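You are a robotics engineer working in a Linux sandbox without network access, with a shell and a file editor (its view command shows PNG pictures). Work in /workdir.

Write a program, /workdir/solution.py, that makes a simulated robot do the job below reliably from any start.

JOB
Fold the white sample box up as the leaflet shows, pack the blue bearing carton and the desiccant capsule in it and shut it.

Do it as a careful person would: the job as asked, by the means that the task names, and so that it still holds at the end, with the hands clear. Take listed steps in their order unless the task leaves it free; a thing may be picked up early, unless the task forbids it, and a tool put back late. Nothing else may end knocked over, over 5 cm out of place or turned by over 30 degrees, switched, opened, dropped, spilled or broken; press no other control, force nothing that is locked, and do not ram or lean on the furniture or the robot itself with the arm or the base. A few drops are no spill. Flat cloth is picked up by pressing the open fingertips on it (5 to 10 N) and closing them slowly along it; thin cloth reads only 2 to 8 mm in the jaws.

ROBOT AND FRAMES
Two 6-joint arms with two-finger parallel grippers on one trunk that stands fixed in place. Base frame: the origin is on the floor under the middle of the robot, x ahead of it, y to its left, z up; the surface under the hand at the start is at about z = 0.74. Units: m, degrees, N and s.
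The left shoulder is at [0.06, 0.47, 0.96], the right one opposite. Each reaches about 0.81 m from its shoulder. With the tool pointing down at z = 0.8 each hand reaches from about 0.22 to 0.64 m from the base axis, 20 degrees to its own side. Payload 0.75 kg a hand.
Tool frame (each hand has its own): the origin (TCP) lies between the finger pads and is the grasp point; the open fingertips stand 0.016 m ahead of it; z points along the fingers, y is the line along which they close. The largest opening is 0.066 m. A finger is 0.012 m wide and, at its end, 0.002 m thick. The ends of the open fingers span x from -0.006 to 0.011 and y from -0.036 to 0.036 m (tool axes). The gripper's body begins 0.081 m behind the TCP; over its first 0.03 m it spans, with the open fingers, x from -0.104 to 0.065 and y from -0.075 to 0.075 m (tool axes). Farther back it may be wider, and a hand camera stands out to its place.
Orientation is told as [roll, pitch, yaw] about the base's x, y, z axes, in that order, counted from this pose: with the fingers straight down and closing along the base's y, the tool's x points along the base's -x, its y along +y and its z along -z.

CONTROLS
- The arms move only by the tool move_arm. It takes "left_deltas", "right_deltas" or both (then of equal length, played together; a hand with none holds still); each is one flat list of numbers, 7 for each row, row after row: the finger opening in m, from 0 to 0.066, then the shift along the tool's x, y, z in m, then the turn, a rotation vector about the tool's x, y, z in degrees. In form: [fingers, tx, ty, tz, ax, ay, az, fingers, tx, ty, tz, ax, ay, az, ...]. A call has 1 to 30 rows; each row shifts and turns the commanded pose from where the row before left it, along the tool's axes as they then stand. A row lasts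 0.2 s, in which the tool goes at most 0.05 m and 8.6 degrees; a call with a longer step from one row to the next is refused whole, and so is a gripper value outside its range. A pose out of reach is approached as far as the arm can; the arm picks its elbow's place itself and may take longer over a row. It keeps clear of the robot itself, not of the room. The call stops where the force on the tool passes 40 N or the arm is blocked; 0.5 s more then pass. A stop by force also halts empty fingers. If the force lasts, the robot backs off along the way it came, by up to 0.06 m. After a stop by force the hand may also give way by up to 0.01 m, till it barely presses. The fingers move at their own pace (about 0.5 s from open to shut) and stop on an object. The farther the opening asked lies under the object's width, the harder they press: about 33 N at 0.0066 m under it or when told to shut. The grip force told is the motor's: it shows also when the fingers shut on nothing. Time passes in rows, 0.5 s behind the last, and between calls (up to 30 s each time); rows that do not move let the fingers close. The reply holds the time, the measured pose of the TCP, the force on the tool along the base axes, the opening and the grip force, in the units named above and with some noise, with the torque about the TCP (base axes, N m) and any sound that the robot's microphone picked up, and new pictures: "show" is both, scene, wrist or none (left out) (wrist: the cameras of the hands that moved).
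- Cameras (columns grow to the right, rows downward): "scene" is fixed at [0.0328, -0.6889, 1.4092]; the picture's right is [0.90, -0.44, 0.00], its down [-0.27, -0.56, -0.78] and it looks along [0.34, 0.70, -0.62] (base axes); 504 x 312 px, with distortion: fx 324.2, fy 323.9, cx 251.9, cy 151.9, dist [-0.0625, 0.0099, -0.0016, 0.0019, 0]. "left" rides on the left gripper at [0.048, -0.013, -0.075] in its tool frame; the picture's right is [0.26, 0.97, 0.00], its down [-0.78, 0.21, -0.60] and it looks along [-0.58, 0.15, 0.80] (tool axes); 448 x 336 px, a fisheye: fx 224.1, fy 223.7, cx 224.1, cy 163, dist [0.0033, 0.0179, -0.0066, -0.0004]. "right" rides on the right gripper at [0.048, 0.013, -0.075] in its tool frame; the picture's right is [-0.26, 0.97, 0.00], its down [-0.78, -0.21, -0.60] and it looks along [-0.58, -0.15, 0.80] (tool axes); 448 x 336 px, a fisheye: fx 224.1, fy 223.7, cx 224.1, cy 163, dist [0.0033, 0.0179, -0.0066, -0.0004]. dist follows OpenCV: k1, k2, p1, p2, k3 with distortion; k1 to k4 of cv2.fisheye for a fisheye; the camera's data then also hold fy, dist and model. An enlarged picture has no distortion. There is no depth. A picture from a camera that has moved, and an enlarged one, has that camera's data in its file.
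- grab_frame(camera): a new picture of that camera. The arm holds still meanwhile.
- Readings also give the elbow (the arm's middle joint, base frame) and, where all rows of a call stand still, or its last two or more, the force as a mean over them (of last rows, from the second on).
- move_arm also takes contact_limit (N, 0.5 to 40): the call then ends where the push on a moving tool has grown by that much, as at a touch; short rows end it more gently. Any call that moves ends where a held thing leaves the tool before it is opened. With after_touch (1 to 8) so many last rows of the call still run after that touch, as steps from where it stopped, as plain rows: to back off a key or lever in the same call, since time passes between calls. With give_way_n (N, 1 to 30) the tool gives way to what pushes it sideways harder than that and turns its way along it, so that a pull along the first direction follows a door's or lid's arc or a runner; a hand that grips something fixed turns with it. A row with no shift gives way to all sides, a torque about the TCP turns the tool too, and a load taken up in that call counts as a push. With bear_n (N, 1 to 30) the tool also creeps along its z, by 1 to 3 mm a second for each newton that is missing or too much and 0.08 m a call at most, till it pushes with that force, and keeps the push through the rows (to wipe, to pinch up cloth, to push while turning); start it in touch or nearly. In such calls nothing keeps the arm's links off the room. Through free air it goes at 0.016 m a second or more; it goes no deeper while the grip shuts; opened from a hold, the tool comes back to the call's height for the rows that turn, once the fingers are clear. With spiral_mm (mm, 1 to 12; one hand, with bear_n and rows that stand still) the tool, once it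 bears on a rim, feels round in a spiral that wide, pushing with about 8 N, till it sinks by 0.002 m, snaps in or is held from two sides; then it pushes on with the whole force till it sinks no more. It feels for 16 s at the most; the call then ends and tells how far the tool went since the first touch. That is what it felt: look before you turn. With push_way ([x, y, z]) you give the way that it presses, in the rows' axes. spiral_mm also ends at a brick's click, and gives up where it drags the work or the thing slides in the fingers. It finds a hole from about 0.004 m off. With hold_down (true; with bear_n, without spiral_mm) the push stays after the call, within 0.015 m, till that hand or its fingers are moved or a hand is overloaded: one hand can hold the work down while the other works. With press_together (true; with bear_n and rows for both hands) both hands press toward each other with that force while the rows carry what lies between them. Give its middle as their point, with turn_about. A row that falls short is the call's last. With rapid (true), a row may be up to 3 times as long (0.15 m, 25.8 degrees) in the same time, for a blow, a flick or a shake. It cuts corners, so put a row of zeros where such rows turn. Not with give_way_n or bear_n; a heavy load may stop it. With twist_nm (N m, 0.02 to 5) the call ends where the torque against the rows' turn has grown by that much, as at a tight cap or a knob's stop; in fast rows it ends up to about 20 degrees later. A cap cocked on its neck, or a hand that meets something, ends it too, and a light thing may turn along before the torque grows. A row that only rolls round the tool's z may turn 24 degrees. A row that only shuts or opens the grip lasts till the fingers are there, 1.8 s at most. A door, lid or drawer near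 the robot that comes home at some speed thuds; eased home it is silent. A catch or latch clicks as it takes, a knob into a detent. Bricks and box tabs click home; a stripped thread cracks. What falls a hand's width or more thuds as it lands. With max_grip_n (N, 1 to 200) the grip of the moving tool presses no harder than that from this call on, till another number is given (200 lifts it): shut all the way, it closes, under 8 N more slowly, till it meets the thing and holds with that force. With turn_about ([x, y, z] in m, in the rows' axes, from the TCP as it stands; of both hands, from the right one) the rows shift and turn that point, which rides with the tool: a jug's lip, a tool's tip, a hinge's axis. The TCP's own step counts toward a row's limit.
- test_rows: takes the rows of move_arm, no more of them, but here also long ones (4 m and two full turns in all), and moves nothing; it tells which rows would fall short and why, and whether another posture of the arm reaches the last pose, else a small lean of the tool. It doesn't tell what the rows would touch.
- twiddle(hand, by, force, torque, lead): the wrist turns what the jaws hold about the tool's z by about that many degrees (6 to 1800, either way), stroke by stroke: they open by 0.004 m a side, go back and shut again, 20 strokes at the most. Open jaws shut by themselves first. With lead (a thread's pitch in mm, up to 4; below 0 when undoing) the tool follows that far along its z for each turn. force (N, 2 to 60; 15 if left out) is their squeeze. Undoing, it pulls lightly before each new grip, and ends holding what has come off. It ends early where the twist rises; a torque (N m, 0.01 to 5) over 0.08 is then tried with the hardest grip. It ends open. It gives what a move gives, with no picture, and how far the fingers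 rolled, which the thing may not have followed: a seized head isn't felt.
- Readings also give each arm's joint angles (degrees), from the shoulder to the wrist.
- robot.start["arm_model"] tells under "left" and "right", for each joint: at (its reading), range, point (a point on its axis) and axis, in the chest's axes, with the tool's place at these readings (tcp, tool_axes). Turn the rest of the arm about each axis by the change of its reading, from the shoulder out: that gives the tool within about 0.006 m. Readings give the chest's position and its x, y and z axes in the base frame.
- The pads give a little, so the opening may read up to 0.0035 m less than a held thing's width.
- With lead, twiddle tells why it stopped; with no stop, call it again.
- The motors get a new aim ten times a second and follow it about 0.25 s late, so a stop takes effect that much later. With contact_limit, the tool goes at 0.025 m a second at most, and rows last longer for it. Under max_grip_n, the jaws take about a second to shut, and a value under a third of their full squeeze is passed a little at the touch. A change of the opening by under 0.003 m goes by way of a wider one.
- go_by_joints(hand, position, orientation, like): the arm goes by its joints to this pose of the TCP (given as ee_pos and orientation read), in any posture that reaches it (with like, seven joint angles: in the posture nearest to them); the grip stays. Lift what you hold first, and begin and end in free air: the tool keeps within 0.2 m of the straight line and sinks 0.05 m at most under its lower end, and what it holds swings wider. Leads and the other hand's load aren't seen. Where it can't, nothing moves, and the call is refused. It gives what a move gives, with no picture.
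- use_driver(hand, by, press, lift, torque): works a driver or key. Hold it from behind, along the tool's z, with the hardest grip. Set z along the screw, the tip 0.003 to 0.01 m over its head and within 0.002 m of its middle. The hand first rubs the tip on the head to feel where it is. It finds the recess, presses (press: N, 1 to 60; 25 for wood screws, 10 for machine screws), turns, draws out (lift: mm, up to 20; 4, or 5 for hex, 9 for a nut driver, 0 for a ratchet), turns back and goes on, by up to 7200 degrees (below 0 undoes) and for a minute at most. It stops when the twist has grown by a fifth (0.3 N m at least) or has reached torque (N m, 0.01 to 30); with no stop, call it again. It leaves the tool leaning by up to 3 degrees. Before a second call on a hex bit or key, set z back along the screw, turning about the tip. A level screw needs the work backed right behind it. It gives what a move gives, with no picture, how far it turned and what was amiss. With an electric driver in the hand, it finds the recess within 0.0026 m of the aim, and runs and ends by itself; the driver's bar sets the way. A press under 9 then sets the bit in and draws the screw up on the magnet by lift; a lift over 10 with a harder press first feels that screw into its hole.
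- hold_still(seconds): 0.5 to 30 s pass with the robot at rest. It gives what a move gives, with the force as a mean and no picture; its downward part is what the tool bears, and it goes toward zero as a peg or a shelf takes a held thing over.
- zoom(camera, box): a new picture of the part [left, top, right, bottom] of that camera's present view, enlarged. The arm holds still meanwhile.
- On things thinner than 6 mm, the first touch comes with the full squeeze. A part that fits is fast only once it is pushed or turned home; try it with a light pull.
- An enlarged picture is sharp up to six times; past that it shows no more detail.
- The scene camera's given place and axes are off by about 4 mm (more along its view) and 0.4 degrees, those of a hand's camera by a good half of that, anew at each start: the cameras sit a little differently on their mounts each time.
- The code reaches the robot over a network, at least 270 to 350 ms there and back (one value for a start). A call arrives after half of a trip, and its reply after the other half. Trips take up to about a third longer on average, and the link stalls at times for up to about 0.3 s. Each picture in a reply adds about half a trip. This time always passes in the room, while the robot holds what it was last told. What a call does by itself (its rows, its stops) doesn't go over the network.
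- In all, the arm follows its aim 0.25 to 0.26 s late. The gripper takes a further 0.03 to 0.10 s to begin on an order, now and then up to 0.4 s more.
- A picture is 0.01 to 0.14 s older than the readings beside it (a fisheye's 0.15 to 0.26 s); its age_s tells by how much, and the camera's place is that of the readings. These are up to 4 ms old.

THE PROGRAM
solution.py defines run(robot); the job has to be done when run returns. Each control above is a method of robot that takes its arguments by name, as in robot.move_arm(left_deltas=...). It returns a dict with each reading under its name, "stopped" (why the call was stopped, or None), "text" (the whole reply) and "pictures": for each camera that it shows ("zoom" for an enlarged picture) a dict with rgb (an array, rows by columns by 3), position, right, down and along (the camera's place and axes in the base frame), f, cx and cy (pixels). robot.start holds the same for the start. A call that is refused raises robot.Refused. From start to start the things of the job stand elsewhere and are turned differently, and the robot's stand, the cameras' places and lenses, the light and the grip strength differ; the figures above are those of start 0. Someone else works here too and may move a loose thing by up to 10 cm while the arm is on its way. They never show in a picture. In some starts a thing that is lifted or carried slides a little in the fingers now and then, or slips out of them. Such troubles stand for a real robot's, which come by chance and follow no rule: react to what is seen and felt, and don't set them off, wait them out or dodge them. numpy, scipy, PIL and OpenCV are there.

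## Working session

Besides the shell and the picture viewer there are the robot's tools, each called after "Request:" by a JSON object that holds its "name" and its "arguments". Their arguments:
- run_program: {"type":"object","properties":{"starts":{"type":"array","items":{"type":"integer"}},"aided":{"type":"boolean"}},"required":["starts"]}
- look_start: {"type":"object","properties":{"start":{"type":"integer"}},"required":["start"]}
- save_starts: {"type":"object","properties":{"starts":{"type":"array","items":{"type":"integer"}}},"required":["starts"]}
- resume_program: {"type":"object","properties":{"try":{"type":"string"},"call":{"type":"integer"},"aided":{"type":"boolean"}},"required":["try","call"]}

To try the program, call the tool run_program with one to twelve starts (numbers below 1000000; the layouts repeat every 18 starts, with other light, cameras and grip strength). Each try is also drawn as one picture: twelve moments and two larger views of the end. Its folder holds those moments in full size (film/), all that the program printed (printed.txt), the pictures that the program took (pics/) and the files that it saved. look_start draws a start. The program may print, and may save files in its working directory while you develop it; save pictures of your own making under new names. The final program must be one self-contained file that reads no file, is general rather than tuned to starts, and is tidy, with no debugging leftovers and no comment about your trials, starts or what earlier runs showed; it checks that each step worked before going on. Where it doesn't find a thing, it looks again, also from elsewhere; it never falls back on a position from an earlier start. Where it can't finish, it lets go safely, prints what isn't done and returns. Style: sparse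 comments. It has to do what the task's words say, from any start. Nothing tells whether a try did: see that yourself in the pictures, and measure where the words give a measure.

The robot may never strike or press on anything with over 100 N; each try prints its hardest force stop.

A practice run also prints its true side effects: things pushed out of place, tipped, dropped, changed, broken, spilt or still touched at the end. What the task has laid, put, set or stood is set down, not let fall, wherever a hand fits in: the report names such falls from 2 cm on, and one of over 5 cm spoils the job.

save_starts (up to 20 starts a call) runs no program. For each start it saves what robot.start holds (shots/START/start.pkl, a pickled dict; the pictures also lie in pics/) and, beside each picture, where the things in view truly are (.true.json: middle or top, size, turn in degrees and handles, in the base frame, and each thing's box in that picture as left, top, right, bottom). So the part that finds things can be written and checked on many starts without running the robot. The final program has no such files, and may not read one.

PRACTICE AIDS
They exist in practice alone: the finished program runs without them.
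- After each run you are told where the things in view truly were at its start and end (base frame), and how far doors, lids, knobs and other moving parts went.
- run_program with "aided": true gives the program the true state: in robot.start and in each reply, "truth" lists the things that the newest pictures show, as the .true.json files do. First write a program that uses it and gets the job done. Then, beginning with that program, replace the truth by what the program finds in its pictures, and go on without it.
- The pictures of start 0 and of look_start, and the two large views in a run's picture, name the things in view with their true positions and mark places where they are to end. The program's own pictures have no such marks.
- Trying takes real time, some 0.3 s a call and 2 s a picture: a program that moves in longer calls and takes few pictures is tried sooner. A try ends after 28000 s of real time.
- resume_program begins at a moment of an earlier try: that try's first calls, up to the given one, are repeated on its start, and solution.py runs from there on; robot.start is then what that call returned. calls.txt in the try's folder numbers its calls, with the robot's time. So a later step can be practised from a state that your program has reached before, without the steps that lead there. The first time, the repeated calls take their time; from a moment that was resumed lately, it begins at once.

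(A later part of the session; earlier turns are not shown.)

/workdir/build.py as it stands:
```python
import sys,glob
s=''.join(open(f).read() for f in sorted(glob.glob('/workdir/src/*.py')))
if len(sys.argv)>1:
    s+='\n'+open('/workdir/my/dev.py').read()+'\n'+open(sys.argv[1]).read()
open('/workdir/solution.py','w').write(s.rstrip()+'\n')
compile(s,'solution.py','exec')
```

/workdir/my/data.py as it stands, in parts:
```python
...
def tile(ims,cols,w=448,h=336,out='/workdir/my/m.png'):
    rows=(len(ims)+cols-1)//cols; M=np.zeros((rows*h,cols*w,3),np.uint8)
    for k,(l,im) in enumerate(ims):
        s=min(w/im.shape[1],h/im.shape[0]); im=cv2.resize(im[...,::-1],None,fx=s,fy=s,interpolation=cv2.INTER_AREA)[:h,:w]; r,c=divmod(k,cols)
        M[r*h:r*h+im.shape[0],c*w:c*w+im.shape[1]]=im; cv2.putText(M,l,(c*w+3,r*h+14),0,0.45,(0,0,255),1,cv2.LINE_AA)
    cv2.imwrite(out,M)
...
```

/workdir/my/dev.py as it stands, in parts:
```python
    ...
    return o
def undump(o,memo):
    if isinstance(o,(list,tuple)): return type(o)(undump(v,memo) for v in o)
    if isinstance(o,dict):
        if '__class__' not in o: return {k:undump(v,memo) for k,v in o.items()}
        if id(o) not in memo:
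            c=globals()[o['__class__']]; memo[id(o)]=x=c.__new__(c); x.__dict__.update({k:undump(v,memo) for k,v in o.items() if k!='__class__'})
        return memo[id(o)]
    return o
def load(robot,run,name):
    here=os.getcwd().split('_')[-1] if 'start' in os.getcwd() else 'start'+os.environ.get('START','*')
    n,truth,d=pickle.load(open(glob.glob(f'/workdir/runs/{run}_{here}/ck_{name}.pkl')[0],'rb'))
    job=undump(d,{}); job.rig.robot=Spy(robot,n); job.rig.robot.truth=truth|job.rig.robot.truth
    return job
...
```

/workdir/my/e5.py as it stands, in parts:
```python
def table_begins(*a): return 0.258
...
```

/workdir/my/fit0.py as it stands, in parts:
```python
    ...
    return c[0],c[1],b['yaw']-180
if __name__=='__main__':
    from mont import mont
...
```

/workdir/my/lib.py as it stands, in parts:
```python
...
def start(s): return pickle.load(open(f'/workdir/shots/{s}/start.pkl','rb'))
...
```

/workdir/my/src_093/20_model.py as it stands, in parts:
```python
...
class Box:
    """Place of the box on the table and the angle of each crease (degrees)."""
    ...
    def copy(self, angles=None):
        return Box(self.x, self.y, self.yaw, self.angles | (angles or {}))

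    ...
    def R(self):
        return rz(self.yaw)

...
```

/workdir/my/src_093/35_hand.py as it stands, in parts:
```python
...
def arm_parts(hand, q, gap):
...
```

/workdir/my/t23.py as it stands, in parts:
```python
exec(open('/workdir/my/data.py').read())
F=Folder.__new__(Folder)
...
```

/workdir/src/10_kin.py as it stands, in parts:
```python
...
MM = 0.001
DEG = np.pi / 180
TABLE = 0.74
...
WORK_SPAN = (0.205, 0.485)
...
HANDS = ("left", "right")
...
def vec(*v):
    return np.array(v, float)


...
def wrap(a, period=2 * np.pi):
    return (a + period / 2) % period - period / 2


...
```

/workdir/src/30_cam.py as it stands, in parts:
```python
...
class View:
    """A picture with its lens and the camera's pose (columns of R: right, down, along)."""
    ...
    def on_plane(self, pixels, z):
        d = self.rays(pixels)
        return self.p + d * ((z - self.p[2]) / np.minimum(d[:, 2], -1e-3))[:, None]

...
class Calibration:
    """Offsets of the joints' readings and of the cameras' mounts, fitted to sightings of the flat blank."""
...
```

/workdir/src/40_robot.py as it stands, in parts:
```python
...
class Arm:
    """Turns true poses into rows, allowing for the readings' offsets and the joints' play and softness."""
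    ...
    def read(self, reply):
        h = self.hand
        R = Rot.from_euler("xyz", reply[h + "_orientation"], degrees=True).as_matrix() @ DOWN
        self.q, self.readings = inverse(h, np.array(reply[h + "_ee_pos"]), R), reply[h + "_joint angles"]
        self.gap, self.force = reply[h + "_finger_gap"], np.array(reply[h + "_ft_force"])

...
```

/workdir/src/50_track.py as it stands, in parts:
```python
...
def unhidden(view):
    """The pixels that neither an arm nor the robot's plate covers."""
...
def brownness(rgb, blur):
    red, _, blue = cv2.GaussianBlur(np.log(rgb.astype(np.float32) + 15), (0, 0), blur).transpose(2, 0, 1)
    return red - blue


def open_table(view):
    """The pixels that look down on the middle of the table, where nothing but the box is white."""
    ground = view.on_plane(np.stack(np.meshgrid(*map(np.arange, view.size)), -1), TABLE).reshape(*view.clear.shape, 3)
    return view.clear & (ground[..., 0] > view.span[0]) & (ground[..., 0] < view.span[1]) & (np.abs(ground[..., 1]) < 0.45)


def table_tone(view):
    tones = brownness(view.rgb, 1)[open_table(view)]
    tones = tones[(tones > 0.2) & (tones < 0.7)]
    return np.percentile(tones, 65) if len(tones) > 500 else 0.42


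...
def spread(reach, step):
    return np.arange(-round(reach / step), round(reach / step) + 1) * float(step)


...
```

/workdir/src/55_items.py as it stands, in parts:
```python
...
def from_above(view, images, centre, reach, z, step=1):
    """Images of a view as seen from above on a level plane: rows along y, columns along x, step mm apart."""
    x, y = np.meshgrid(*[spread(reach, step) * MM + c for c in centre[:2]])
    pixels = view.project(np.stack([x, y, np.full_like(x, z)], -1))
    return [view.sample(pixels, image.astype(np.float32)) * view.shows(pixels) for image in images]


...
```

Request:
{"name": "run_program", "arguments": {"starts": [2,10,14], "aided": true}}

```text
start 2: the program ran to its end; ended at 1100 s after 423 calls; force stops 0; side effects: none; picture: runs/095_start2/film.png
truly, at the start (base frame, m): white sample box middle [0.443, -0.219, 0.741], turned -149.0 degrees; blue bearing carton middle [0.44, 0.159, 0.75], turned 68.0 degrees; white sample box inside top [0.443, -0.221, 0.743], turned -149.0 degrees; desiccant capsule middle [0.557, 0.073, 0.75], turned -76.0 degrees; white sample box right side middle [0.356, -0.272, 0.741], turned to -0.0 degrees (shut 90.0, open 0.0); white sample box right front ear middle [0.3, -0.18, 0.741], turned to -0.0 degrees (shut 90.0, open 0.0); white sample box front wall middle [0.387, -0.129, 0.741], turned to -0.0 degrees (shut 90.0, open 0.0); white sample box right back ear middle [0.412, -0.362, 0.741], turned to 0.0 degrees (shut 90.0, open 0.0); white sample box wall top middle [0.372, -0.105, 0.741], turned to -0.0 degrees (shut 90.0, open 0.0); white sample box inner wall middle [0.358, -0.081, 0.741], turned to 0.0 degrees (shut 90.0, open 0.0); white sample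 box back wall middle [0.498, -0.31, 0.741], turned to -0.0 degrees (shut 90.0, open 0.0); white sample box left front ear middle [0.473, -0.075, 0.741], turned to -0.0 degrees (shut 90.0, open 0.0); white sample box left side middle [0.529, -0.166, 0.741], turned to -0.0 degrees (shut 90.0, open 0.0); white sample box right lid wing middle [0.475, -0.446, 0.741], turned to 0.0 degrees (shut 90.0, open 0.0); white sample box left back ear middle [0.584, -0.257, 0.741], turned to 0.0 degrees (shut 90.0, open 0.0); white sample box lid middle [0.551, -0.396, 0.741], turned to 0.0 degrees (shut 90.0, open 0.0)
truly, at the end (base frame, m): white sample box inside top [0.354, -0.07, 0.743], turned -178.0 degrees; white sample box back wall middle [0.356, -0.15, 0.766], turned to 87.8 degrees (shut 90.0, open 0.0); white sample box lid middle [0.354, -0.075, 0.789], turned to 93.5 degrees (shut 90.0, open 0.0); white sample box right lid wing middle [0.282, -0.074, 0.77], turned to 89.8 degrees (shut 90.0, open 0.0); white sample box right side middle [0.277, -0.07, 0.766], turned to 89.4 degrees (shut 90.0, open 0.0); white sample box left side middle [0.431, -0.066, 0.766], turned to 89.4 degrees (shut 90.0, open 0.0); white sample box wall top middle [0.352, 0.011, 0.79], turned to 91.3 degrees (shut 90.0, open 0.0); white sample box right front ear middle [0.304, 0.009, 0.766], turned to 89.6 degrees (shut 90.0, open 0.0); white sample box front wall middle [0.351, 0.014, 0.766], turned to 89.5 degrees (shut 90.0, open 0.0); white sample box inner wall middle [0.352, 0.007, 0.766], turned to 89.0 degrees (shut 90.0, open 0.0); white sample box lid flap middle [0.352, 0.003, 0.767], turned to 85.0 degrees (shut 90.0, open 0.0)
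truly, parts that move: white sample box right side turns from 90 (shut) to 0 (open) degrees: -0 at the start, -0.1 to 160.6 on the way, 89.4 at the end; white sample box right front ear turns from 90 (shut) to 0 (open) degrees: -0 at the start, -76.4 to 166.9 on the way, 89.6 at the end; white sample box front wall turns from 90 (shut) to 0 (open) degrees: -0 at the start, -0.1 to 90.8 on the way, 89.5 at the end; white sample box right back ear turns from 90 (shut) to 0 (open) degrees: 0 at the start, -76.4 to 171 on the way, 89.4 at the end; white sample box wall top turns from 90 (shut) to 0 (open) degrees: -0 at the start, -0.5 to 107.6 on the way, 91.3 at the end; white sample box inner wall turns from 90 (shut) to 0 (open) degrees: 0 at the start, -0.5 to 109.9 on the way, 89 at the end; white sample box back wall turns from 90 (shut) to 0 (open) degrees: -0 at the start, -0 to 90.5 on the way, 87.8 at the end; white sample box left front ear turns from 90 (shut) to 0 (open) degrees: -0 at the start, -38.4 to 160.6 on the way, 89.6 at the end
   ## heard click, click
DONE

start 10: the program ran to its end; ended at 359 s after 182 calls; force stops 0; side effects: none; picture: runs/095_start10/film.png
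truly, at the start (base frame, m): white sample box middle [0.42, -0.074, 0.741], turned -180.0 degrees; blue bearing carton middle [0.415, 0.257, 0.75], turned 99.0 degrees; white sample box inside top [0.42, -0.075, 0.743], turned -180.0 degrees; desiccant capsule middle [0.535, 0.115, 0.75], turned -140.0 degrees; white sample box right side middle [0.318, -0.074, 0.741], turned to -0.0 degrees (shut 90.0, open 0.0); white sample box inner wall middle [0.419, 0.088, 0.741], turned to 0.0 degrees (shut 90.0, open 0.0); white sample box right back ear middle [0.319, -0.18, 0.741], turned to 0.0 degrees (shut 90.0, open 0.0); white sample box wall top middle [0.419, 0.061, 0.741], turned to -0.0 degrees (shut 90.0, open 0.0); white sample box back wall middle [0.42, -0.18, 0.741], turned to -0.0 degrees (shut 90.0, open 0.0); white sample box front wall middle [0.419, 0.033, 0.741], turned to -0.0 degrees (shut 90.0, open 0.0); white sample box right front ear middle [0.318, 0.033, 0.741], turned to -0.0 degrees (shut 90.0, open 0.0); white sample box right lid wing middle [0.33, -0.285, 0.741], turned to 0.0 degrees (shut 90.0, open 0.0); white sample box left front ear middle [0.52, 0.034, 0.741], turned to -0.0 degrees (shut 90.0, open 0.0); white sample box lid middle [0.421, -0.281, 0.741], turned to 0.0 degrees (shut 90.0, open 0.0); white sample box left side middle [0.521, -0.073, 0.741], turned to -0.0 degrees (shut 90.0, open 0.0); white sample box left back ear middle [0.521, -0.179, 0.741], turned to 0.0 degrees (shut 90.0, open 0.0)
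truly, at the end (base frame, m): white sample box middle [0.408, -0.074, 0.742], turned -180.0 degrees; blue bearing carton middle [0.415, 0.257, 0.75], turned 99.0 degrees; white sample box inside top [0.408, -0.076, 0.743], turned -180.0 degrees; desiccant capsule middle [0.469, 0.186, 0.75], turned -129.0 degrees; white sample box right lid wing middle [0.318, -0.285, 0.742], turned to 0.2 degrees (shut 90.0, open 0.0); white sample box right back ear middle [0.308, -0.181, 0.742], turned to 0.2 degrees (shut 90.0, open 0.0); white sample box lid middle [0.409, -0.282, 0.741], turned to 0.0 degrees (shut 90.0, open 0.0); white sample box back wall middle [0.409, -0.181, 0.741], turned to 0.0 degrees (shut 90.0, open 0.0); white sample box lid flap middle [0.41, -0.378, 0.741], turned to -0.0 degrees (shut 90.0, open 0.0); white sample box right side middle [0.307, -0.075, 0.742], turned to 0.1 degrees (shut 90.0, open 0.0); white sample box left lid wing middle [0.5, -0.285, 0.742], turned to 0.1 degrees (shut 90.0, open 0.0); white sample box inner wall middle [0.408, 0.087, 0.741], turned to 0.2 degrees (shut 90.0, open 0.0); white sample box left back ear middle [0.51, -0.18, 0.742], turned to 0.2 degrees (shut 90.0, open 0.0); white sample box wall top middle [0.408, 0.06, 0.742], turned to -0.2 degrees (shut 90.0, open 0.0); white sample box right front ear middle [0.307, 0.033, 0.742], turned to 0.0 degrees (shut 90.0, open 0.0); white sample box front wall middle [0.408, 0.032, 0.742], turned to -0.0 degrees (shut 90.0, open 0.0)
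truly, parts that move: white sample box right side turns from 90 (shut) to 0 (open) degrees: -0 at the start, -0 to 0.1 on the way, 0.1 at the end; white sample box inner wall turns from 90 (shut) to 0 (open) degrees: 0 at the start, 0 to 0.7 on the way, 0.2 at the end; white sample box right back ear turns from 90 (shut) to 0 (open) degrees: 0 at the start, 0 to 0.2 on the way, 0.2 at the end; white sample box wall top turns from 90 (shut) to 0 (open) degrees: -0 at the start, -0.4 to -0 on the way, -0.2 at the end; white sample box back wall turns from 90 (shut) to 0 (open) degrees: -0 at the start, -0 to 0.1 on the way, 0 at the end; white sample box front wall turns from 90 (shut) to 0 (open) degrees: -0 at the start, -0.3 to -0 on the way, -0 at the end; white sample box right front ear turns from 90 (shut) to 0 (open) degrees: -0 at the start, -0 to -0 on the way, 0 at the end; white sample box right lid wing turns from 90 (shut) to 0 (open) degrees: 0 at the start, 0 to 0.2 on the way, 0.2 at the end
trying to crease the near side: the right hand cannot reach [ 0.51  -0.078  0.81 ]
trying to crease the near side: the right hand cannot reach [ 0.51  -0.078  0.81 ]
trying to crease the near side: the right hand cannot reach [ 0.51  -0.078  0.81 ]
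trying to crease the near side: the right hand cannot reach [ 0.51  -0.078  0.81 ]
trying to crease the near side: the right hand cannot reach [ 0.51  -0.078  0.81 ]
trying to crease the near side: the right hand cannot reach [ 0.51  -0.077  0.81 ]
achieve:1619 < achieve:2092 < bend:1625 < sides_up:1777 < persist:1881 < whole:2101 < experiment:2107 < run:2002 Unfinished('crease the near side')

start 14: the program ran to its end; ended at 1235 s after 475 calls; force stops 0; side effects: none; picture: runs/095_start14/film.png
truly, at the start (base frame, m): white sample box middle [0.38, -0.131, 0.741], turned 150.0 degrees; blue bearing carton middle [0.344, 0.221, 0.75], turned -110.0 degrees; white sample box inside top [0.379, -0.132, 0.743], turned 150.0 degrees; desiccant capsule middle [0.368, 0.104, 0.75], turned -147.0 degrees; white sample box right side middle [0.293, -0.08, 0.741], turned to -0.0 degrees (shut 90.0, open 0.0); white sample box right back ear middle [0.239, -0.171, 0.741], turned to 0.0 degrees (shut 90.0, open 0.0); white sample box right front ear middle [0.347, 0.013, 0.741], turned to -0.0 degrees (shut 90.0, open 0.0); white sample box back wall middle [0.326, -0.223, 0.741], turned to -0.0 degrees (shut 90.0, open 0.0); white sample box front wall middle [0.434, -0.039, 0.741], turned to -0.0 degrees (shut 90.0, open 0.0); white sample box wall top middle [0.448, -0.015, 0.741], turned to -0.0 degrees (shut 90.0, open 0.0); white sample box right lid wing middle [0.195, -0.267, 0.741], turned to 0.0 degrees (shut 90.0, open 0.0); white sample box left side middle [0.467, -0.182, 0.741], turned to -0.0 degrees (shut 90.0, open 0.0); white sample box inner wall middle [0.462, 0.008, 0.741], turned to -0.0 degrees (shut 90.0, open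 0.0); white sample box lid middle [0.275, -0.31, 0.741], turned to -0.0 degrees (shut 90.0, open 0.0); white sample box left back ear middle [0.414, -0.273, 0.741], turned to 0.0 degrees (shut 90.0, open 0.0); white sample box left front ear middle [0.522, -0.089, 0.741], turned to -0.0 degrees (shut 90.0, open 0.0)
truly, at the end (base frame, m): white sample box middle [0.364, -0.073, 0.741], turned -177.0 degrees; white sample box inside top [0.364, -0.074, 0.743], turned -177.0 degrees; white sample box right back ear middle [0.319, -0.154, 0.766], turned to 89.4 degrees (shut 90.0, open 0.0); white sample box back wall middle [0.369, -0.155, 0.766], turned to 87.4 degrees (shut 90.0, open 0.0); white sample box lid middle [0.364, -0.08, 0.79], turned to 92.7 degrees (shut 90.0, open 0.0); white sample box right lid wing middle [0.293, -0.081, 0.771], turned to 90.8 degrees (shut 90.0, open 0.0); white sample box right side middle [0.287, -0.077, 0.766], turned to 89.3 degrees (shut 90.0, open 0.0); white sample box left side middle [0.441, -0.068, 0.766], turned to 89.3 degrees (shut 90.0, open 0.0); white sample box wall top middle [0.359, 0.006, 0.791], turned to 89.0 degrees (shut 90.0, open 0.0); white sample box front wall middle [0.359, 0.009, 0.766], turned to 89.4 degrees (shut 90.0, open 0.0); white sample box right front ear middle [0.312, 0.003, 0.766], turned to 89.6 degrees (shut 90.0, open 0.0); white sample box lid flap middle [0.36, -0.003, 0.77], turned to 86.9 degrees (shut 90.0, open 0.0); white sample box inner wall middle [0.359, 0.002, 0.766], turned to 90.2 degrees (shut 90.0, open 0.0)
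truly, parts that move: white sample box right side turns from 90 (shut) to 0 (open) degrees: -0 at the start, -0 to 150.9 on the way, 89.3 at the end; white sample box right back ear turns from 90 (shut) to 0 (open) degrees: 0 at the start, -40.4 to 171.5 on the way, 89.4 at the end; white sample box right front ear turns from 90 (shut) to 0 (open) degrees: -0 at the start, -40.4 to 170.5 on the way, 89.6 at the end; white sample box back wall turns from 90 (shut) to 0 (open) degrees: -0 at the start, -0 to 90.5 on the way, 87.4 at the end; white sample box front wall turns from 90 (shut) to 0 (open) degrees: -0 at the start, -0.1 to 90.6 on the way, 89.4 at the end; white sample box wall top turns from 90 (shut) to 0 (open) degrees: -0 at the start, -0.5 to 96.5 on the way, 89 at the end; white sample box right lid wing turns from 90 (shut) to 0 (open) degrees: 0 at the start, 0 to 172 on the way, 90.8 at the end; white sample box left side turns from 90 (shut) to 0 (open) degrees: -0 at the start, -1.1 to 148.1 on the way, 89.3 at the end
   ## heard click, click
DONE
```

```bash
cd /workdir; grep -h "span\|offset" runs/095_start*/log.txt; python3 my/brief.py 095 | cut -c1-220 | head -120
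```

```text
^span 0.250
^offset 3.3 2.3 -0.2 tips 11
^span 0.294
^offset 4.3 2.4 -0.5 tips 12
^span 0.242
^offset -6.2 0.4 0.1 tips 12
^span 0.242
^offset -6.2 -0.3 0.0 tips 12
^span 0.250
^offset 6.2 2.4 0.6 tips 10
^span 0.246
^offset 2.9 3.1 0.8 tips 12Traceback (most recent call last):
  File "/workdir/my/brief.py", line 4, in <module>
    L=[l.strip() for l in open(d+'/log.txt')]; cnt=collections.Counter(); notes=[]; last=''; worst=0; q=1; ck=[]; rest={}
                          ~~~~^^^^^^^^^^^^^^
FileNotFoundError: [Errno 2] No such file or directory: '/workdir/runs/011_start10/log.txt'
```

```bash
cd /workdir && cat my/brief.py; ls runs/095_start10/pics | head -60 | tr '\n' ' '; grep -n "span\|CHECKPOINT" runs/095_start10/log.txt; cat runs/095_start10/pics/$(ls runs/095_start10/pics | grep right.json | sed -n 3p)
```

```text
# anomalies of the newest N runs
import sys,re,glob,os,collections
for d in sorted(glob.glob('/workdir/runs/*'),key=os.path.getmtime)[-int(sys.argv[1]):]:
    L=[l.strip() for l in open(d+'/log.txt')]; cnt=collections.Counter(); notes=[]; last=''; worst=0; q=1; ck=[]; rest={}
    for l in L:
        if l.startswith('^after'):
            cnt[l[7:]]+=1; rest[l[7:]]=last
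        elif l.startswith('CHECK'): ck.append(l[11:].replace(' call','').replace(' ','_',l.count(' ')-3))
        elif l.startswith('^err'):
            v=l.split(); worst=max(worst,abs(int(v[1])),abs(int(v[2]))); q=min(q,float(re.search(r'q([\d.-]+)',l)[1]))
            big=[x for x in v[4:] if ':' in x and not x.endswith('?') and abs(int(x.split(':')[1]))>(5 if x[0] in 'Fn' and 'E' not in x or x.startswith('far') else 9)]
            if big or 'UNSURE' in l: notes.append(re.search(r'\[(\d+)',last)[1]+':'+','.join(big)+'U'*('UNSURE' in l))
        elif l.startswith('^track') or l=='^sight False': notes.append((re.search(r'\[(\d+)',last) or '??')[1]+l)
        elif l.startswith('^offset'): notes.append(l[1:11]+'..'+l[-3:])
        elif not l.startswith('^'):
            last=l
            if 'stopped' in l: notes.append('STOP '+l.split()[0].split('>')[-1]+l.split()[1].split('|')[0]+(' FORCE' if 'force' in l else ' lost' if 'left the' in l else l[-80:]))
    print('==',os.path.basename(d),' '.join(ck)); print('   repeats:',{k:v for k,v in cnt.items() if v>1},f'| worst {worst} mm, q>={q}'); print('  ',' | '.join(notes))
    def g(step,*ks): return ' '.join((re.search(rf' ({k}=\S+)',rest.get(step,'')) or [0,'-'])[1] for k in ks)
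    print('  ',g('raise the near side','far','near'),g('crease the top of the front wall','F','T','I'),g('fold the flap','B','L','Fl','fW','nW'),'END',' '.join(x for x in last.split('|l')[0].split() if re.match(r'(B|L|Fl|.W|T|I)=',x)))
000_left.json 000_left.png 000_right.json 000_right.png 000_scene.json 000_scene.png 006_scene.json 006_scene.png 007_zoom.json 007_zoom.png 009_right.json 009_right.png 012_right.json 012_right.png 015_right.json 015_right.png 017_right.json 017_right.png 020_right.json 020_right.png 022_right.json 022_right.png 026_left.json 026_left.png 029_left.json 029_left.png 031_left.json 031_left.png 034_left.json 034_left.png 036_left.json 036_left.png 039_left.json 039_left.png 041_zoom.json 041_zoom.png 045_left.json 045_left.png 046_scene.json 046_scene.png 049_left.json 049_left.png 058_left.json 058_left.png 059_scene.json 059_scene.png 063_zoom.json 063_zoom.png 064_left.json 064_left.png 065_right.json 065_right.png 077_zoom.json 077_zoom.png 078_left.json 078_left.png 079_right.json 079_right.png 083_scene.json 083_scene.png 29:^span 0.250
31:CHECKPOINT survey call 33
51:CHECKPOINT clear call 47
95:^span 0.294
97:CHECKPOINT place call 94
{"position": [0.311, -0.1844, 0.9582], "right": [-0.5858, 0.782, 0.2132], "down": [0.7408, 0.4097, 0.5323], "along": [0.3289, 0.4697, -0.8193], "f": 224.1, "cx": 224.1, "cy": 163.0, "fy": 223.7, "dist": [0.0033, 0.0179, -0.0066, -0.0004], "model": "fisheye", "age_s": 0.252}
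```

```bash
cd /workdir && cat > my/t24.py <<'E'
exec(open('/workdir/my/data.py').read())
import json
src=open('/workdir/my/dev.py').read(); exec(src[src.index('def undump'):src.index('def load(')])
def survey_views(run,ck):
    job=undump(pickle.load(open(f'/workdir/runs/{run}/ck_{ck}.pkl','rb'))[2],{})
    J={f:json.load(open(f)) for f in glob.glob(f'/workdir/runs/{run}/pics/*.json') if 'true' not in f}
    out=[]
    for v,*_ in job.rig.calibration.sightings:
        if not v.hand: continue
        f=min((f for f in J if v.hand in f and 'position' in J[f]),key=lambda f:np.linalg.norm(np.array(J[f]['position'])-v.told_p)+np.linalg.norm(np.array(J[f]['along'])-v.told_R[:,2])*.1)
        v.rgb=cv2.imread(f[:-4]+'png')[...,::-1].copy(); v.span=getattr(v,'span',WORK_SPAN); v.clear=unhidden(v); out.append(v)
    return job,out
if __name__=='__main__':
    job,views=survey_views('095_start10','place'); box=job.box; print(box.x,box.y,table_begins(views,box))
    middle=vec(WORK_SPAN[0],0); tiles=[]
    x, y = np.meshgrid(*[spread(360, 4) * MM + c for c in middle])
    local = (np.stack([x, y], -1) - (box.x, box.y)) @ box.R[:2, :2] / MM
    beside = (np.abs(local[..., 0]) > 133) | (local[..., 1] < -333) | (local[..., 1] > 197)
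    lead=0
    for view in views:
        brown, clear,*rgb = from_above(view, (brownness(view.rgb, 1) - table_tone(view), view.clear,*view.rgb.transpose(2,0,1)), middle, 360, TABLE, 4)
        m=np.where(brown < -0.2, 1, -1) * beside * (clear > 0.9); lead=lead+m.sum(0)
        im=np.stack(rgb,-1).astype(np.uint8); im2=im.copy(); im2[m>0]=(255,0,0); im2[m<0]=(0,255,0)
        tiles+=[(view.hand,im[:,70:170]),('',im2[:,70:170])]
    print(np.c_[x[0]*1000,lead][80:116].T.astype(int))
    tile(tiles,8,180,326)
E
python3 my/t24.py
```

```text
0.3723315307019199 -0.06859206808260365 0.294
[[164 168 173 177 181 185 189 192 196 200 205 209 213 217 220 224 228 232 237 241 245 249 253 257 261 265 269 273 277 281 285 289 293 297 301 305]
 [491 505 506 504 505 503 505 504 503 502 506 533 542 560 576 586 454 436 460  51  51   4  -4  -8   6  21  32  33  32  33  32  33  35  53  75 107]]
```

View /workdir/my/m.png

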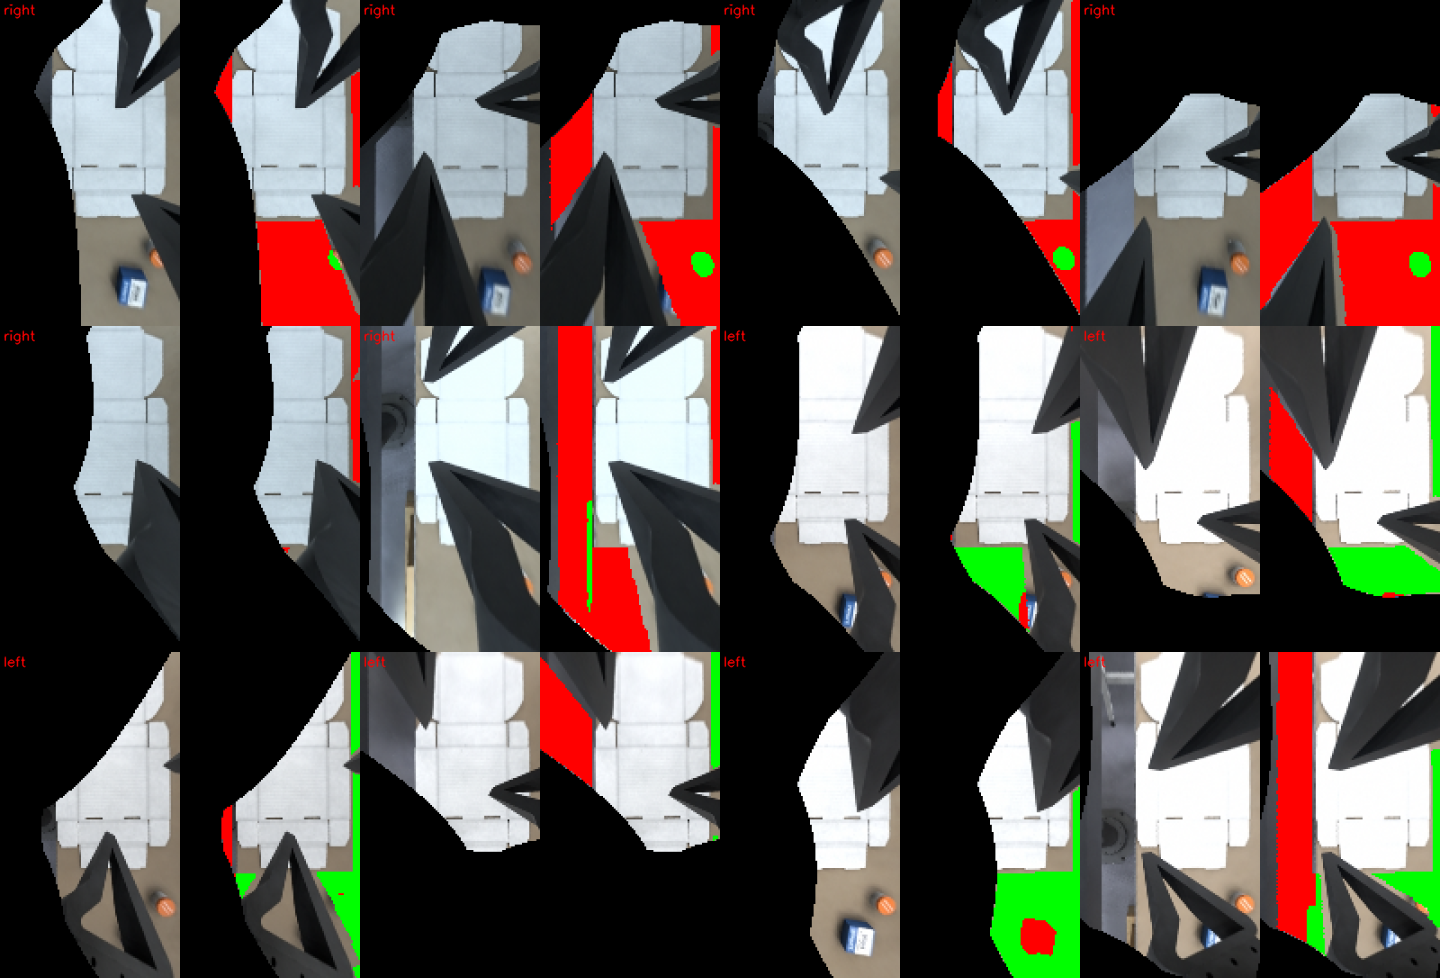

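```bash
cd /workdir && cat > my/t25.py <<'E'
exec(open('/workdir/my/data.py').read())
import json,os
def startviews(s):
    st=pickle.load(open(f'/workdir/shots/{s}/start.pkl','rb'))
    arms={h:Arm(h,Calibration(),st) for h in HANDS}
    for c in ('scene','left','right'):
        v=View(st['pictures'][c])
        if c!='scene': v.hand,v.q=c,arms[c].q
        v.arms=[p for h,a in arms.items() for p in arm_parts(h,a.q,a.gap)]; v.clear=unhidden(v)
        yield c,v
def startbox(s):
    t={t['name']:t for c in ['scene','left','right'] for t in json.load(open(f'/workdir/shots/{s}/pics/000_{c}.true.json'))['things']}['white sample box']
    return Box(*t['centre'][:2],wrap((t['yaw']-180)*DEG))
if __name__=='__main__':
  for s in sorted(map(int,os.listdir('shots'))):
    b=startbox(s); out=f'{s:3d}'
    for c,v in startviews(s):
        g=v.on_plane(np.stack(np.meshgrid(*map(np.arange, v.size)), -1), TABLE).reshape(*v.clear.shape,3)
        L=(g[...,:2]-(b.x,b.y))@b.R[:2,:2]/MM; o=open_table(v)&(g[...,0]>.26)&(g[...,1]<.36); br=brownness(v.rgb,1)
        card=o&(abs(L[...,0])<60)&(L[...,1]>-260)&(L[...,1]<160); tab=o&((abs(L[...,0])>150)|(L[...,1]<-350)|(L[...,1]>210))
        f=lambda m,q:' '.join(f'{x:5.2f}' for x in np.percentile(br[m],q)) if m.sum()>100 else ' '.join(['  -  ']*len(q))
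        out+=f' | {c[0]} table {f(tab,[15,50,85])} card {f(card,[50])} est {table_tone(v):.2f}'
    print(out)
E
python3 my/t25.py
```

```text
  0 | s table  0.34  0.36  0.38 card  0.11 est 0.37 | l table  0.27  0.30  0.31 card  0.04 est 0.30 | r table  0.34  0.36  0.37 card  0.07 est 0.37
  1 | s table  0.32  0.34  0.36 card  0.09 est 0.35 | l table  0.29  0.31  0.32 card  0.06 est 0.31 | r table  0.26  0.27  0.28 card  0.01 est 0.27
  2 | s table  0.31  0.32  0.33 card  0.05 est 0.33 | l table  0.26  0.27  0.28 card -0.04 est 0.27 | r table  0.31  0.32  0.32 card  0.00 est 0.32
  3 | s table  0.39  0.40  0.40 card  0.06 est 0.40 | l table  0.20  0.44  0.45 card  0.15 est 0.45 | r table  0.42  0.48  0.50 card  0.06 est 0.49
  4 | s table  0.36  0.41  0.43 card  0.13 est 0.43 | l table  0.32  0.34  0.36 card  0.09 est 0.36 | r table  0.40  0.43  0.44 card  0.15 est 0.43
  5 | s table  0.35  0.37  0.38 card  0.08 est 0.37 | l table  0.39  0.40  0.41 card  0.11 est 0.41 | r table  0.37  0.39  0.40 card  0.12 est 0.39
  6 | s table  0.35  0.37  0.39 card -0.01 est 0.38 | l table  0.42  0.46  0.47 card  0.12 est 0.46 | r table  0.42  0.46  0.48 card  0.05 est 0.46
  7 | s table  0.27  0.29  0.31 card  0.03 est 0.29 | l table  0.33  0.35  0.36 card  0.05 est 0.35 | r table  0.23  0.33  0.34 card  0.02 est 0.33
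  8 | s table  0.33  0.35  0.36 card  0.08 est 0.35 | l table  0.24  0.26  0.27 card -0.01 est 0.26 | r table  0.20  0.22  0.23 card -0.05 est 0.23
  9 | s table  0.24  0.25  0.27 card  0.01 est 0.26 | l table  0.29  0.30  0.31 card  0.04 est 0.30 | r table  0.17  0.23  0.24 card -0.02 est 0.23
 10 | s table  0.18  0.18  0.19 card -0.01 est 0.42 | l table  0.21  0.23  0.24 card -0.02 est 0.24 | r table  0.09  0.12  0.12 card -0.07 est 0.42
 11 | s table  0.26  0.37  0.41 card  0.00 est 0.39 | l table  0.36  0.39  0.42 card  0.16 est 0.40 | r table  0.34  0.36  0.39 card  0.08 est 0.37
 12 | s table  0.30  0.35  0.36 card  0.10 est 0.35 | l table  0.28  0.32  0.32 card  0.10 est 0.32 | r table  0.26  0.28  0.29 card  0.07 est 0.29
 13 | s table  0.34  0.35  0.36 card -0.01 est 0.36 | l table  0.35  0.36  0.37 card  0.00 est 0.37 | r table  0.31  0.32  0.34 card  0.02 est 0.33
 14 | s table  0.28  0.30  0.32 card  0.02 est 0.31 | l table  0.33  0.34  0.35 card  0.05 est 0.35 | r table  0.36  0.38  0.39 card  0.05 est 0.38
 15 | s table  0.31  0.33  0.33 card  0.05 est 0.33 | l table  0.36  0.37  0.38 card  0.11 est 0.38 | r table  0.39  0.40  0.41 card  0.14 est 0.41
 16 | s table  0.02  0.27  0.28 card  0.03 est 0.28 | l table  0.32  0.33  0.34 card  0.06 est 0.34 | r table  0.21  0.22  0.23 card -0.00 est 0.23
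 17 | s table  0.30  0.32  0.33 card  0.05 est 0.32 | l table  0.31  0.33  0.34 card  0.04 est 0.33 | r table  0.26  0.27  0.28 card  0.01 est 0.27
```

Request:
{"name": "save_starts", "arguments": {"starts": [500,501,502,503,504,505,506,507,508,509,510,511,512,513,514,515,516,517,518,519]}}

```text
shots/500: start.pkl, pics/000_scene.true.json, pics/000_right.true.json, pics/000_left.true.json
shots/501: start.pkl, pics/000_scene.true.json, pics/000_right.true.json, pics/000_left.true.json
shots/502: start.pkl, pics/000_scene.true.json, pics/000_right.true.json, pics/000_left.true.json
shots/503: start.pkl, pics/000_scene.true.json, pics/000_right.true.json, pics/000_left.true.json
shots/504: start.pkl, pics/000_scene.true.json, pics/000_right.true.json, pics/000_left.true.json
shots/505: start.pkl, pics/000_scene.true.json, pics/000_right.true.json, pics/000_left.true.json
shots/506: start.pkl, pics/000_scene.true.json, pics/000_right.true.json, pics/000_left.true.json
shots/507: start.pkl, pics/000_scene.true.json, pics/000_right.true.json, pics/000_left.true.json
shots/508: start.pkl, pics/000_scene.true.json, pics/000_right.true.json, pics/000_left.true.json
shots/509: start.pkl, pics/000_scene.true.json, pics/000_right.true.json, pics/000_left.true.json
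shots/510: start.pkl, pics/000_scene.true.json, pics/000_right.true.json, pics/000_left.true.json
shots/511: start.pkl, pics/000_scene.true.json, pics/000_right.true.json, pics/000_left.true.json
shots/512: start.pkl, pics/000_scene.true.json, pics/000_right.true.json, pics/000_left.true.json
shots/513: start.pkl, pics/000_scene.true.json, pics/000_right.true.json, pics/000_left.true.json
shots/514: start.pkl, pics/000_scene.true.json, pics/000_right.true.json, pics/000_left.true.json
shots/515: start.pkl, pics/000_scene.true.json, pics/000_right.true.json, pics/000_left.true.json
shots/516: start.pkl, pics/000_scene.true.json, pics/000_right.true.json, pics/000_left.true.json
shots/517: start.pkl, pics/000_scene.true.json, pics/000_right.true.json, pics/000_left.true.json
shots/518: start.pkl, pics/000_scene.true.json, pics/000_right.true.json, pics/000_left.true.json
shots/519: start.pkl, pics/000_scene.true.json, pics/000_right.true.json, pics/000_left.true.json
```

Request:
{"name": "save_starts", "arguments": {"starts": [520,521,522,523,524,525,526,527,528,529,530,531,532,533,534,535,536,537,538,539]}}

```text
shots/520: start.pkl, pics/000_scene.true.json, pics/000_right.true.json, pics/000_left.true.json
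shots/521: start.pkl, pics/000_scene.true.json, pics/000_right.true.json, pics/000_left.true.json
shots/522: start.pkl, pics/000_scene.true.json, pics/000_right.true.json, pics/000_left.true.json
shots/523: start.pkl, pics/000_scene.true.json, pics/000_right.true.json, pics/000_left.true.json
shots/524: start.pkl, pics/000_scene.true.json, pics/000_right.true.json, pics/000_left.true.json
shots/525: start.pkl, pics/000_scene.true.json, pics/000_right.true.json, pics/000_left.true.json
shots/526: start.pkl, pics/000_scene.true.json, pics/000_right.true.json, pics/000_left.true.json
shots/527: start.pkl, pics/000_scene.true.json, pics/000_right.true.json, pics/000_left.true.json
shots/528: start.pkl, pics/000_scene.true.json, pics/000_right.true.json, pics/000_left.true.json
shots/529: start.pkl, pics/000_scene.true.json, pics/000_right.true.json, pics/000_left.true.json
shots/530: start.pkl, pics/000_scene.true.json, pics/000_right.true.json, pics/000_left.true.json
shots/531: start.pkl, pics/000_scene.true.json, pics/000_right.true.json, pics/000_left.true.json
shots/532: start.pkl, pics/000_scene.true.json, pics/000_right.true.json, pics/000_left.true.json
shots/533: start.pkl, pics/000_scene.true.json, pics/000_right.true.json, pics/000_left.true.json
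shots/534: start.pkl, pics/000_scene.true.json, pics/000_right.true.json, pics/000_left.true.json
shots/535: start.pkl, pics/000_scene.true.json, pics/000_right.true.json, pics/000_left.true.json
shots/536: start.pkl, pics/000_scene.true.json, pics/000_right.true.json, pics/000_left.true.json
shots/537: start.pkl, pics/000_scene.true.json, pics/000_right.true.json, pics/000_left.true.json
shots/538: start.pkl, pics/000_scene.true.json, pics/000_right.true.json, pics/000_left.true.json
shots/539: start.pkl, pics/000_scene.true.json, pics/000_right.true.json, pics/000_left.true.json
```

Request:
{"name": "save_starts", "arguments": {"starts": [540,541,542,543,544,545,546,547,548,549,550,551,552,553,554,555,556,557,558,559]}}

```text
shots/540: start.pkl, pics/000_scene.true.json, pics/000_right.true.json, pics/000_left.true.json
shots/541: start.pkl, pics/000_scene.true.json, pics/000_right.true.json, pics/000_left.true.json
shots/542: start.pkl, pics/000_scene.true.json, pics/000_right.true.json, pics/000_left.true.json
shots/543: start.pkl, pics/000_scene.true.json, pics/000_right.true.json, pics/000_left.true.json
shots/544: start.pkl, pics/000_scene.true.json, pics/000_right.true.json, pics/000_left.true.json
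shots/545: start.pkl, pics/000_scene.true.json, pics/000_right.true.json, pics/000_left.true.json
shots/546: start.pkl, pics/000_scene.true.json, pics/000_right.true.json, pics/000_left.true.json
shots/547: start.pkl, pics/000_scene.true.json, pics/000_right.true.json, pics/000_left.true.json
shots/548: start.pkl, pics/000_scene.true.json, pics/000_right.true.json, pics/000_left.true.json
shots/549: start.pkl, pics/000_scene.true.json, pics/000_right.true.json, pics/000_left.true.json
shots/550: start.pkl, pics/000_scene.true.json, pics/000_right.true.json, pics/000_left.true.json
shots/551: start.pkl, pics/000_scene.true.json, pics/000_right.true.json, pics/000_left.true.json
shots/552: start.pkl, pics/000_scene.true.json, pics/000_right.true.json, pics/000_left.true.json
shots/553: start.pkl, pics/000_scene.true.json, pics/000_right.true.json, pics/000_left.true.json
shots/554: start.pkl, pics/000_scene.true.json, pics/000_right.true.json, pics/000_left.true.json
shots/555: start.pkl, pics/000_scene.true.json, pics/000_right.true.json, pics/000_left.true.json
shots/556: start.pkl, pics/000_scene.true.json, pics/000_right.true.json, pics/000_left.true.json
shots/557: start.pkl, pics/000_scene.true.json, pics/000_right.true.json, pics/000_left.true.json
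shots/558: start.pkl, pics/000_scene.true.json, pics/000_right.true.json, pics/000_left.true.json
shots/559: start.pkl, pics/000_scene.true.json, pics/000_right.true.json, pics/000_left.true.json
```

```bash
cd /workdir && OMP_NUM_THREADS=1 python3 my/t25.py | tail -60 | sed 's/ table//g; s/card/c/g; s/est/e/g'
```

```text
500 | s  0.35  0.36  0.38 c  0.04 e 0.37 | l  0.40  0.41  0.42 c  0.00 e 0.42 | r  0.35  0.36  0.37 c  0.01 e 0.36
501 | s  0.33  0.34  0.37 c  0.06 e 0.35 | l  0.33  0.35  0.36 c  0.08 e 0.35 | r  0.33  0.35  0.36 c  0.06 e 0.36
502 | s  0.24  0.25  0.25 c -0.02 e 0.25 | l  0.25  0.25  0.26 c -0.00 e 0.26 | r  0.29  0.30  0.31 c  0.04 e 0.30
503 | s  0.25  0.28  0.29 c  0.05 e 0.28 | l  0.25  0.32  0.33 c  0.10 e 0.33 | r  0.27  0.28  0.29 c  0.06 e 0.29
504 | s  0.36  0.38  0.40 c  0.06 e 0.39 | l  0.33  0.34  0.36 c  0.06 e 0.35 | r  0.34  0.36  0.37 c  0.03 e 0.36
505 | s  0.31  0.32  0.33 c  0.05 e 0.32 | l  0.30  0.31  0.32 c  0.04 e 0.32 | r  0.33  0.34  0.35 c  0.05 e 0.34
506 | s  0.28  0.39  0.42 c  0.11 e 0.40 | l  0.31  0.32  0.34 c   -   e 0.33 | r  0.37  0.39  0.41 c  0.13 e 0.40
507 | s  0.37  0.38  0.39 c  0.00 e 0.38 | l  0.33  0.35  0.36 c  0.09 e 0.36 | r  0.29  0.33  0.34 c  0.02 e 0.34
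508 | s  0.34  0.35  0.35 c  0.10 e 0.35 | l  0.26  0.26  0.27 c   -   e 0.27 | r  0.25  0.35  0.35 c  0.09 e 0.36
509 | s  0.40  0.42  0.43 c  0.09 e 0.42 | l  0.37  0.38  0.40 c  0.00 e 0.39 | r  0.41  0.43  0.44 c  0.00 e 0.44
510 | s  0.20  0.24  0.25 c -0.00 e 0.24 | l  0.19  0.20  0.22 c -0.01 e 0.22 | r  0.19  0.21  0.22 c -0.00 e 0.22
511 | s  0.40  0.44  0.46 c  0.12 e 0.45 | l  0.33  0.34  0.35 c  0.04 e 0.34 | r  0.38  0.39  0.40 c  0.07 e 0.40
512 | s  0.23  0.28  0.29 c  0.02 e 0.29 | l  0.26  0.28  0.28 c  0.01 e 0.28 | r  0.31  0.33  0.33 c  0.07 e 0.33
513 | s  0.17  0.19  0.21 c -0.02 e 0.21 | l  0.31  0.32  0.33 c  0.10 e 0.33 | r  0.37  0.43  0.44 c  0.16 e 0.42
514 | s  0.28  0.29  0.30 c  0.03 e 0.30 | l  0.34  0.35  0.36 c  0.01 e 0.35 | r  0.29  0.29  0.30 c   -   e 0.42
515 | s  0.30  0.34  0.36 c  0.12 e 0.34 | l  0.32  0.33  0.34 c  0.10 e 0.34 | r  0.34  0.36  0.37 c  0.12 e 0.36
516 | s  0.30  0.31  0.31 c  0.00 e 0.31 | l  0.32  0.33  0.33 c  0.06 e 0.33 | r  0.25  0.27  0.28 c  0.00 e 0.27
517 | s  0.30  0.34  0.36 c -0.00 e 0.35 | l  0.44  0.46  0.49 c  0.08 e 0.47 | r  0.31  0.34  0.37 c  0.06 e 0.34
518 | s  0.39  0.40  0.42 c  0.07 e 0.41 | l  0.42  0.43  0.44 c  0.12 e 0.44 | r  0.40  0.41  0.43 c  0.04 e 0.41
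519 | s  0.28  0.29  0.30 c  0.02 e 0.29 | l  0.30  0.31  0.32 c  0.04 e 0.32 | r  0.31  0.33  0.34 c  0.06 e 0.33
520 | s  0.37  0.38  0.39 c  0.07 e 0.39 | l  0.36  0.38  0.39 c  0.07 e 0.38 | r  0.43  0.44  0.45 c  0.11 e 0.45
521 | s  0.38  0.39  0.40 c  0.09 e 0.40 | l  0.10  0.54  0.55 c  0.10 e 0.55 | r  0.34  0.36  0.37 c  0.06 e 0.37
522 | s  0.33  0.34  0.37 c  0.03 e 0.34 | l  0.33  0.35  0.36 c  0.09 e 0.35 | r  0.28  0.30  0.31 c  0.02 e 0.30
523 | s  0.23  0.25  0.32 c  0.06 e 0.32 | l  0.25  0.26  0.28 c  0.05 e 0.27 | r  0.19  0.20  0.22 c -0.01 e 0.24
524 | s  0.39  0.40  0.41 c  0.13 e 0.41 | l  0.36  0.37  0.38 c  0.09 e 0.38 | r  0.28  0.29  0.30 c  0.00 e 0.30
525 | s  0.21  0.22  0.24 c  0.00 e 0.23 | l  0.06  0.20  0.21 c -0.04 e 0.21 | r  0.19  0.24  0.25 c  0.01 e 0.25
526 | s  0.34  0.35  0.36 c  0.02 e 0.35 | l  0.35  0.36  0.37 c  0.09 e 0.37 | r  0.25  0.27  0.28 c  0.00 e 0.27
527 | s  0.35  0.36  0.37 c  0.06 e 0.37 | l  0.33  0.33  0.34 c  0.00 e 0.34 | r  0.34  0.36  0.37 c  0.06 e 0.37
528 | s  0.27  0.28  0.29 c  0.02 e 0.28 | l  0.30  0.32  0.33 c  0.06 e 0.33 | r  0.24  0.25  0.27 c  0.00 e 0.26
529 | s  0.28  0.30  0.31 c  0.04 e 0.31 | l  0.21  0.23  0.24 c -0.01 e 0.23 | r  0.31  0.32  0.33 c  0.05 e 0.32
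530 | s  0.31  0.33  0.34 c  0.06 e 0.34 | l  0.26  0.27  0.29 c  0.03 e 0.29 | r  0.27  0.28  0.29 c  0.00 e 0.29
531 | s  0.31  0.32  0.34 c  0.04 e 0.33 | l  0.32  0.33  0.34 c  0.05 e 0.34 | r  0.20  0.29  0.31 c  0.01 e 0.30
532 | s  0.21  0.23  0.24 c -0.01 e 0.23 | l  0.34  0.35  0.36 c  0.08 e 0.36 | r  0.25  0.32  0.33 c  0.06 e 0.33
533 | s  0.33  0.33  0.36 c   -   e 0.34 | l  0.38  0.40  0.41 c  0.10 e 0.40 | r  0.20  0.23  0.25 c -0.04 e 0.24
534 | s  0.37  0.40  0.40 c  0.06 e 0.40 | l  0.32  0.33  0.34 c  0.07 e 0.34 | r  0.25  0.30  0.30 c  0.03 e 0.30
535 | s  0.29  0.30  0.31 c  0.04 e 0.30 | l  0.26  0.27  0.28 c  0.01 e 0.28 | r  0.23  0.24  0.25 c -0.02 e 0.24
536 | s  0.32  0.33  0.34 c  0.10 e 0.34 | l  0.36  0.38  0.38 c  0.16 e 0.38 | r  0.30  0.31  0.32 c  0.08 e 0.32
537 | s  0.39  0.40  0.42 c  0.12 e 0.41 | l  0.41  0.42  0.43 c  0.14 e 0.43 | r  0.40  0.41  0.42 c  0.12 e 0.42
538 | s  0.21  0.40  0.41 c  0.09 e 0.41 | l  0.42  0.43  0.44 c  0.10 e 0.44 | r  0.43  0.44  0.45 c  0.11 e 0.44
539 | s  0.42  0.42  0.43 c  0.13 e 0.43 | l  0.31  0.46  0.47 c  0.18 e 0.47 | r  0.42  0.43  0.44 c  0.12 e 0.44
540 | s  0.29  0.31  0.33 c -0.02 e 0.32 | l  0.40  0.41  0.42 c  0.06 e 0.41 | r  0.30  0.34  0.35 c -0.04 e 0.34
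541 | s  0.34  0.35  0.36 c -0.01 e 0.35 | l  0.47  0.48  0.49 c  0.00 e 0.48 | r  0.30  0.31  0.32 c -0.01 e 0.32
542 | s  0.25  0.29  0.32 c  0.05 e 0.32 | l  0.33  0.35  0.37 c  0.13 e 0.36 | r  0.34  0.37  0.39 c  0.13 e 0.38
543 | s  0.29  0.30  0.31 c  0.02 e 0.31 | l  0.33  0.34  0.35 c  0.04 e 0.35 | r  0.28  0.29  0.29 c  0.00 e 0.29
544 | s  0.39  0.43  0.45 c  0.15 e 0.43 | l  0.38  0.42  0.44 c  0.15 e 0.43 | r  0.33  0.39  0.42 c  0.14 e 0.37
545 | s  0.41  0.42  0.43 c  0.09 e 0.42 | l  0.46  0.47  0.48 c  0.14 e 0.48 | r  0.46  0.47  0.48 c  0.08 e 0.47
546 | s  0.40  0.41  0.45 c  0.17 e 0.43 | l  0.45  0.48  0.49 c  0.19 e 0.48 | r  0.35  0.43  0.45 c  0.16 e 0.43
547 | s  0.23  0.25  0.27 c  0.03 e 0.26 | l  0.25  0.26  0.28 c  0.05 e 0.27 | r  0.06  0.28  0.32 c  0.05 e 0.31
548 | s  0.26  0.36  0.38 c  0.09 e 0.37 | l  0.32  0.33  0.34 c  0.06 e 0.33 | r  0.32  0.33  0.34 c  0.02 e 0.33
549 | s  0.29  0.30  0.31 c  0.02 e 0.30 | l  0.30  0.31  0.32 c  0.04 e 0.32 | r  0.20  0.28  0.29 c -0.00 e 0.28
550 | s  0.30  0.31  0.32 c  0.04 e 0.32 | l  0.28  0.29  0.30 c  0.00 e 0.30 | r  0.29  0.30  0.31 c  0.00 e 0.31
551 | s  0.38  0.41  0.44 c  0.19 e 0.41 | l  0.39  0.40  0.42 c  0.19 e 0.41 | r  0.39  0.40  0.42 c  0.18 e 0.41
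552 | s  0.28  0.30  0.31 c  0.02 e 0.31 | l  0.33  0.34  0.34 c  0.00 e 0.34 | r  0.32  0.35  0.36 c  0.00 e 0.36
553 | s  0.25  0.26  0.27 c -0.00 e 0.26 | l  0.23  0.24  0.25 c -0.01 e 0.25 | r  0.23  0.24  0.25 c -0.02 e 0.24
554 | s  0.30  0.32  0.33 c  0.07 e 0.33 | l  0.31  0.33  0.34 c  0.09 e 0.33 | r  0.34  0.36  0.37 c  0.04 e 0.36
555 | s  0.43  0.47  0.48 c  0.12 e 0.47 | l  0.43  0.45  0.46 c  0.15 e 0.45 | r  0.38  0.41  0.43 c  0.08 e 0.42
556 | s  0.17  0.26  0.26 c -0.02 e 0.26 | l  0.27  0.28  0.29 c  0.01 e 0.28 | r  0.27  0.27  0.28 c  0.01 e 0.28
557 | s  0.37  0.38  0.39 c  0.13 e 0.38 | l  0.47  0.49  0.50 c  0.19 e 0.49 | r  0.34  0.35  0.36 c  0.05 e 0.36
558 | s  0.34  0.36  0.38 c  0.11 e 0.37 | l  0.36  0.38  0.40 c  0.13 e 0.39 | r  0.42  0.44  0.47 c  0.15 e 0.44
559 | s  0.29  0.30  0.31 c  0.04 e 0.31 | l  0.34  0.35  0.37 c  0.09 e 0.36 | r  0.34  0.35  0.36 c  0.08 e 0.35
```

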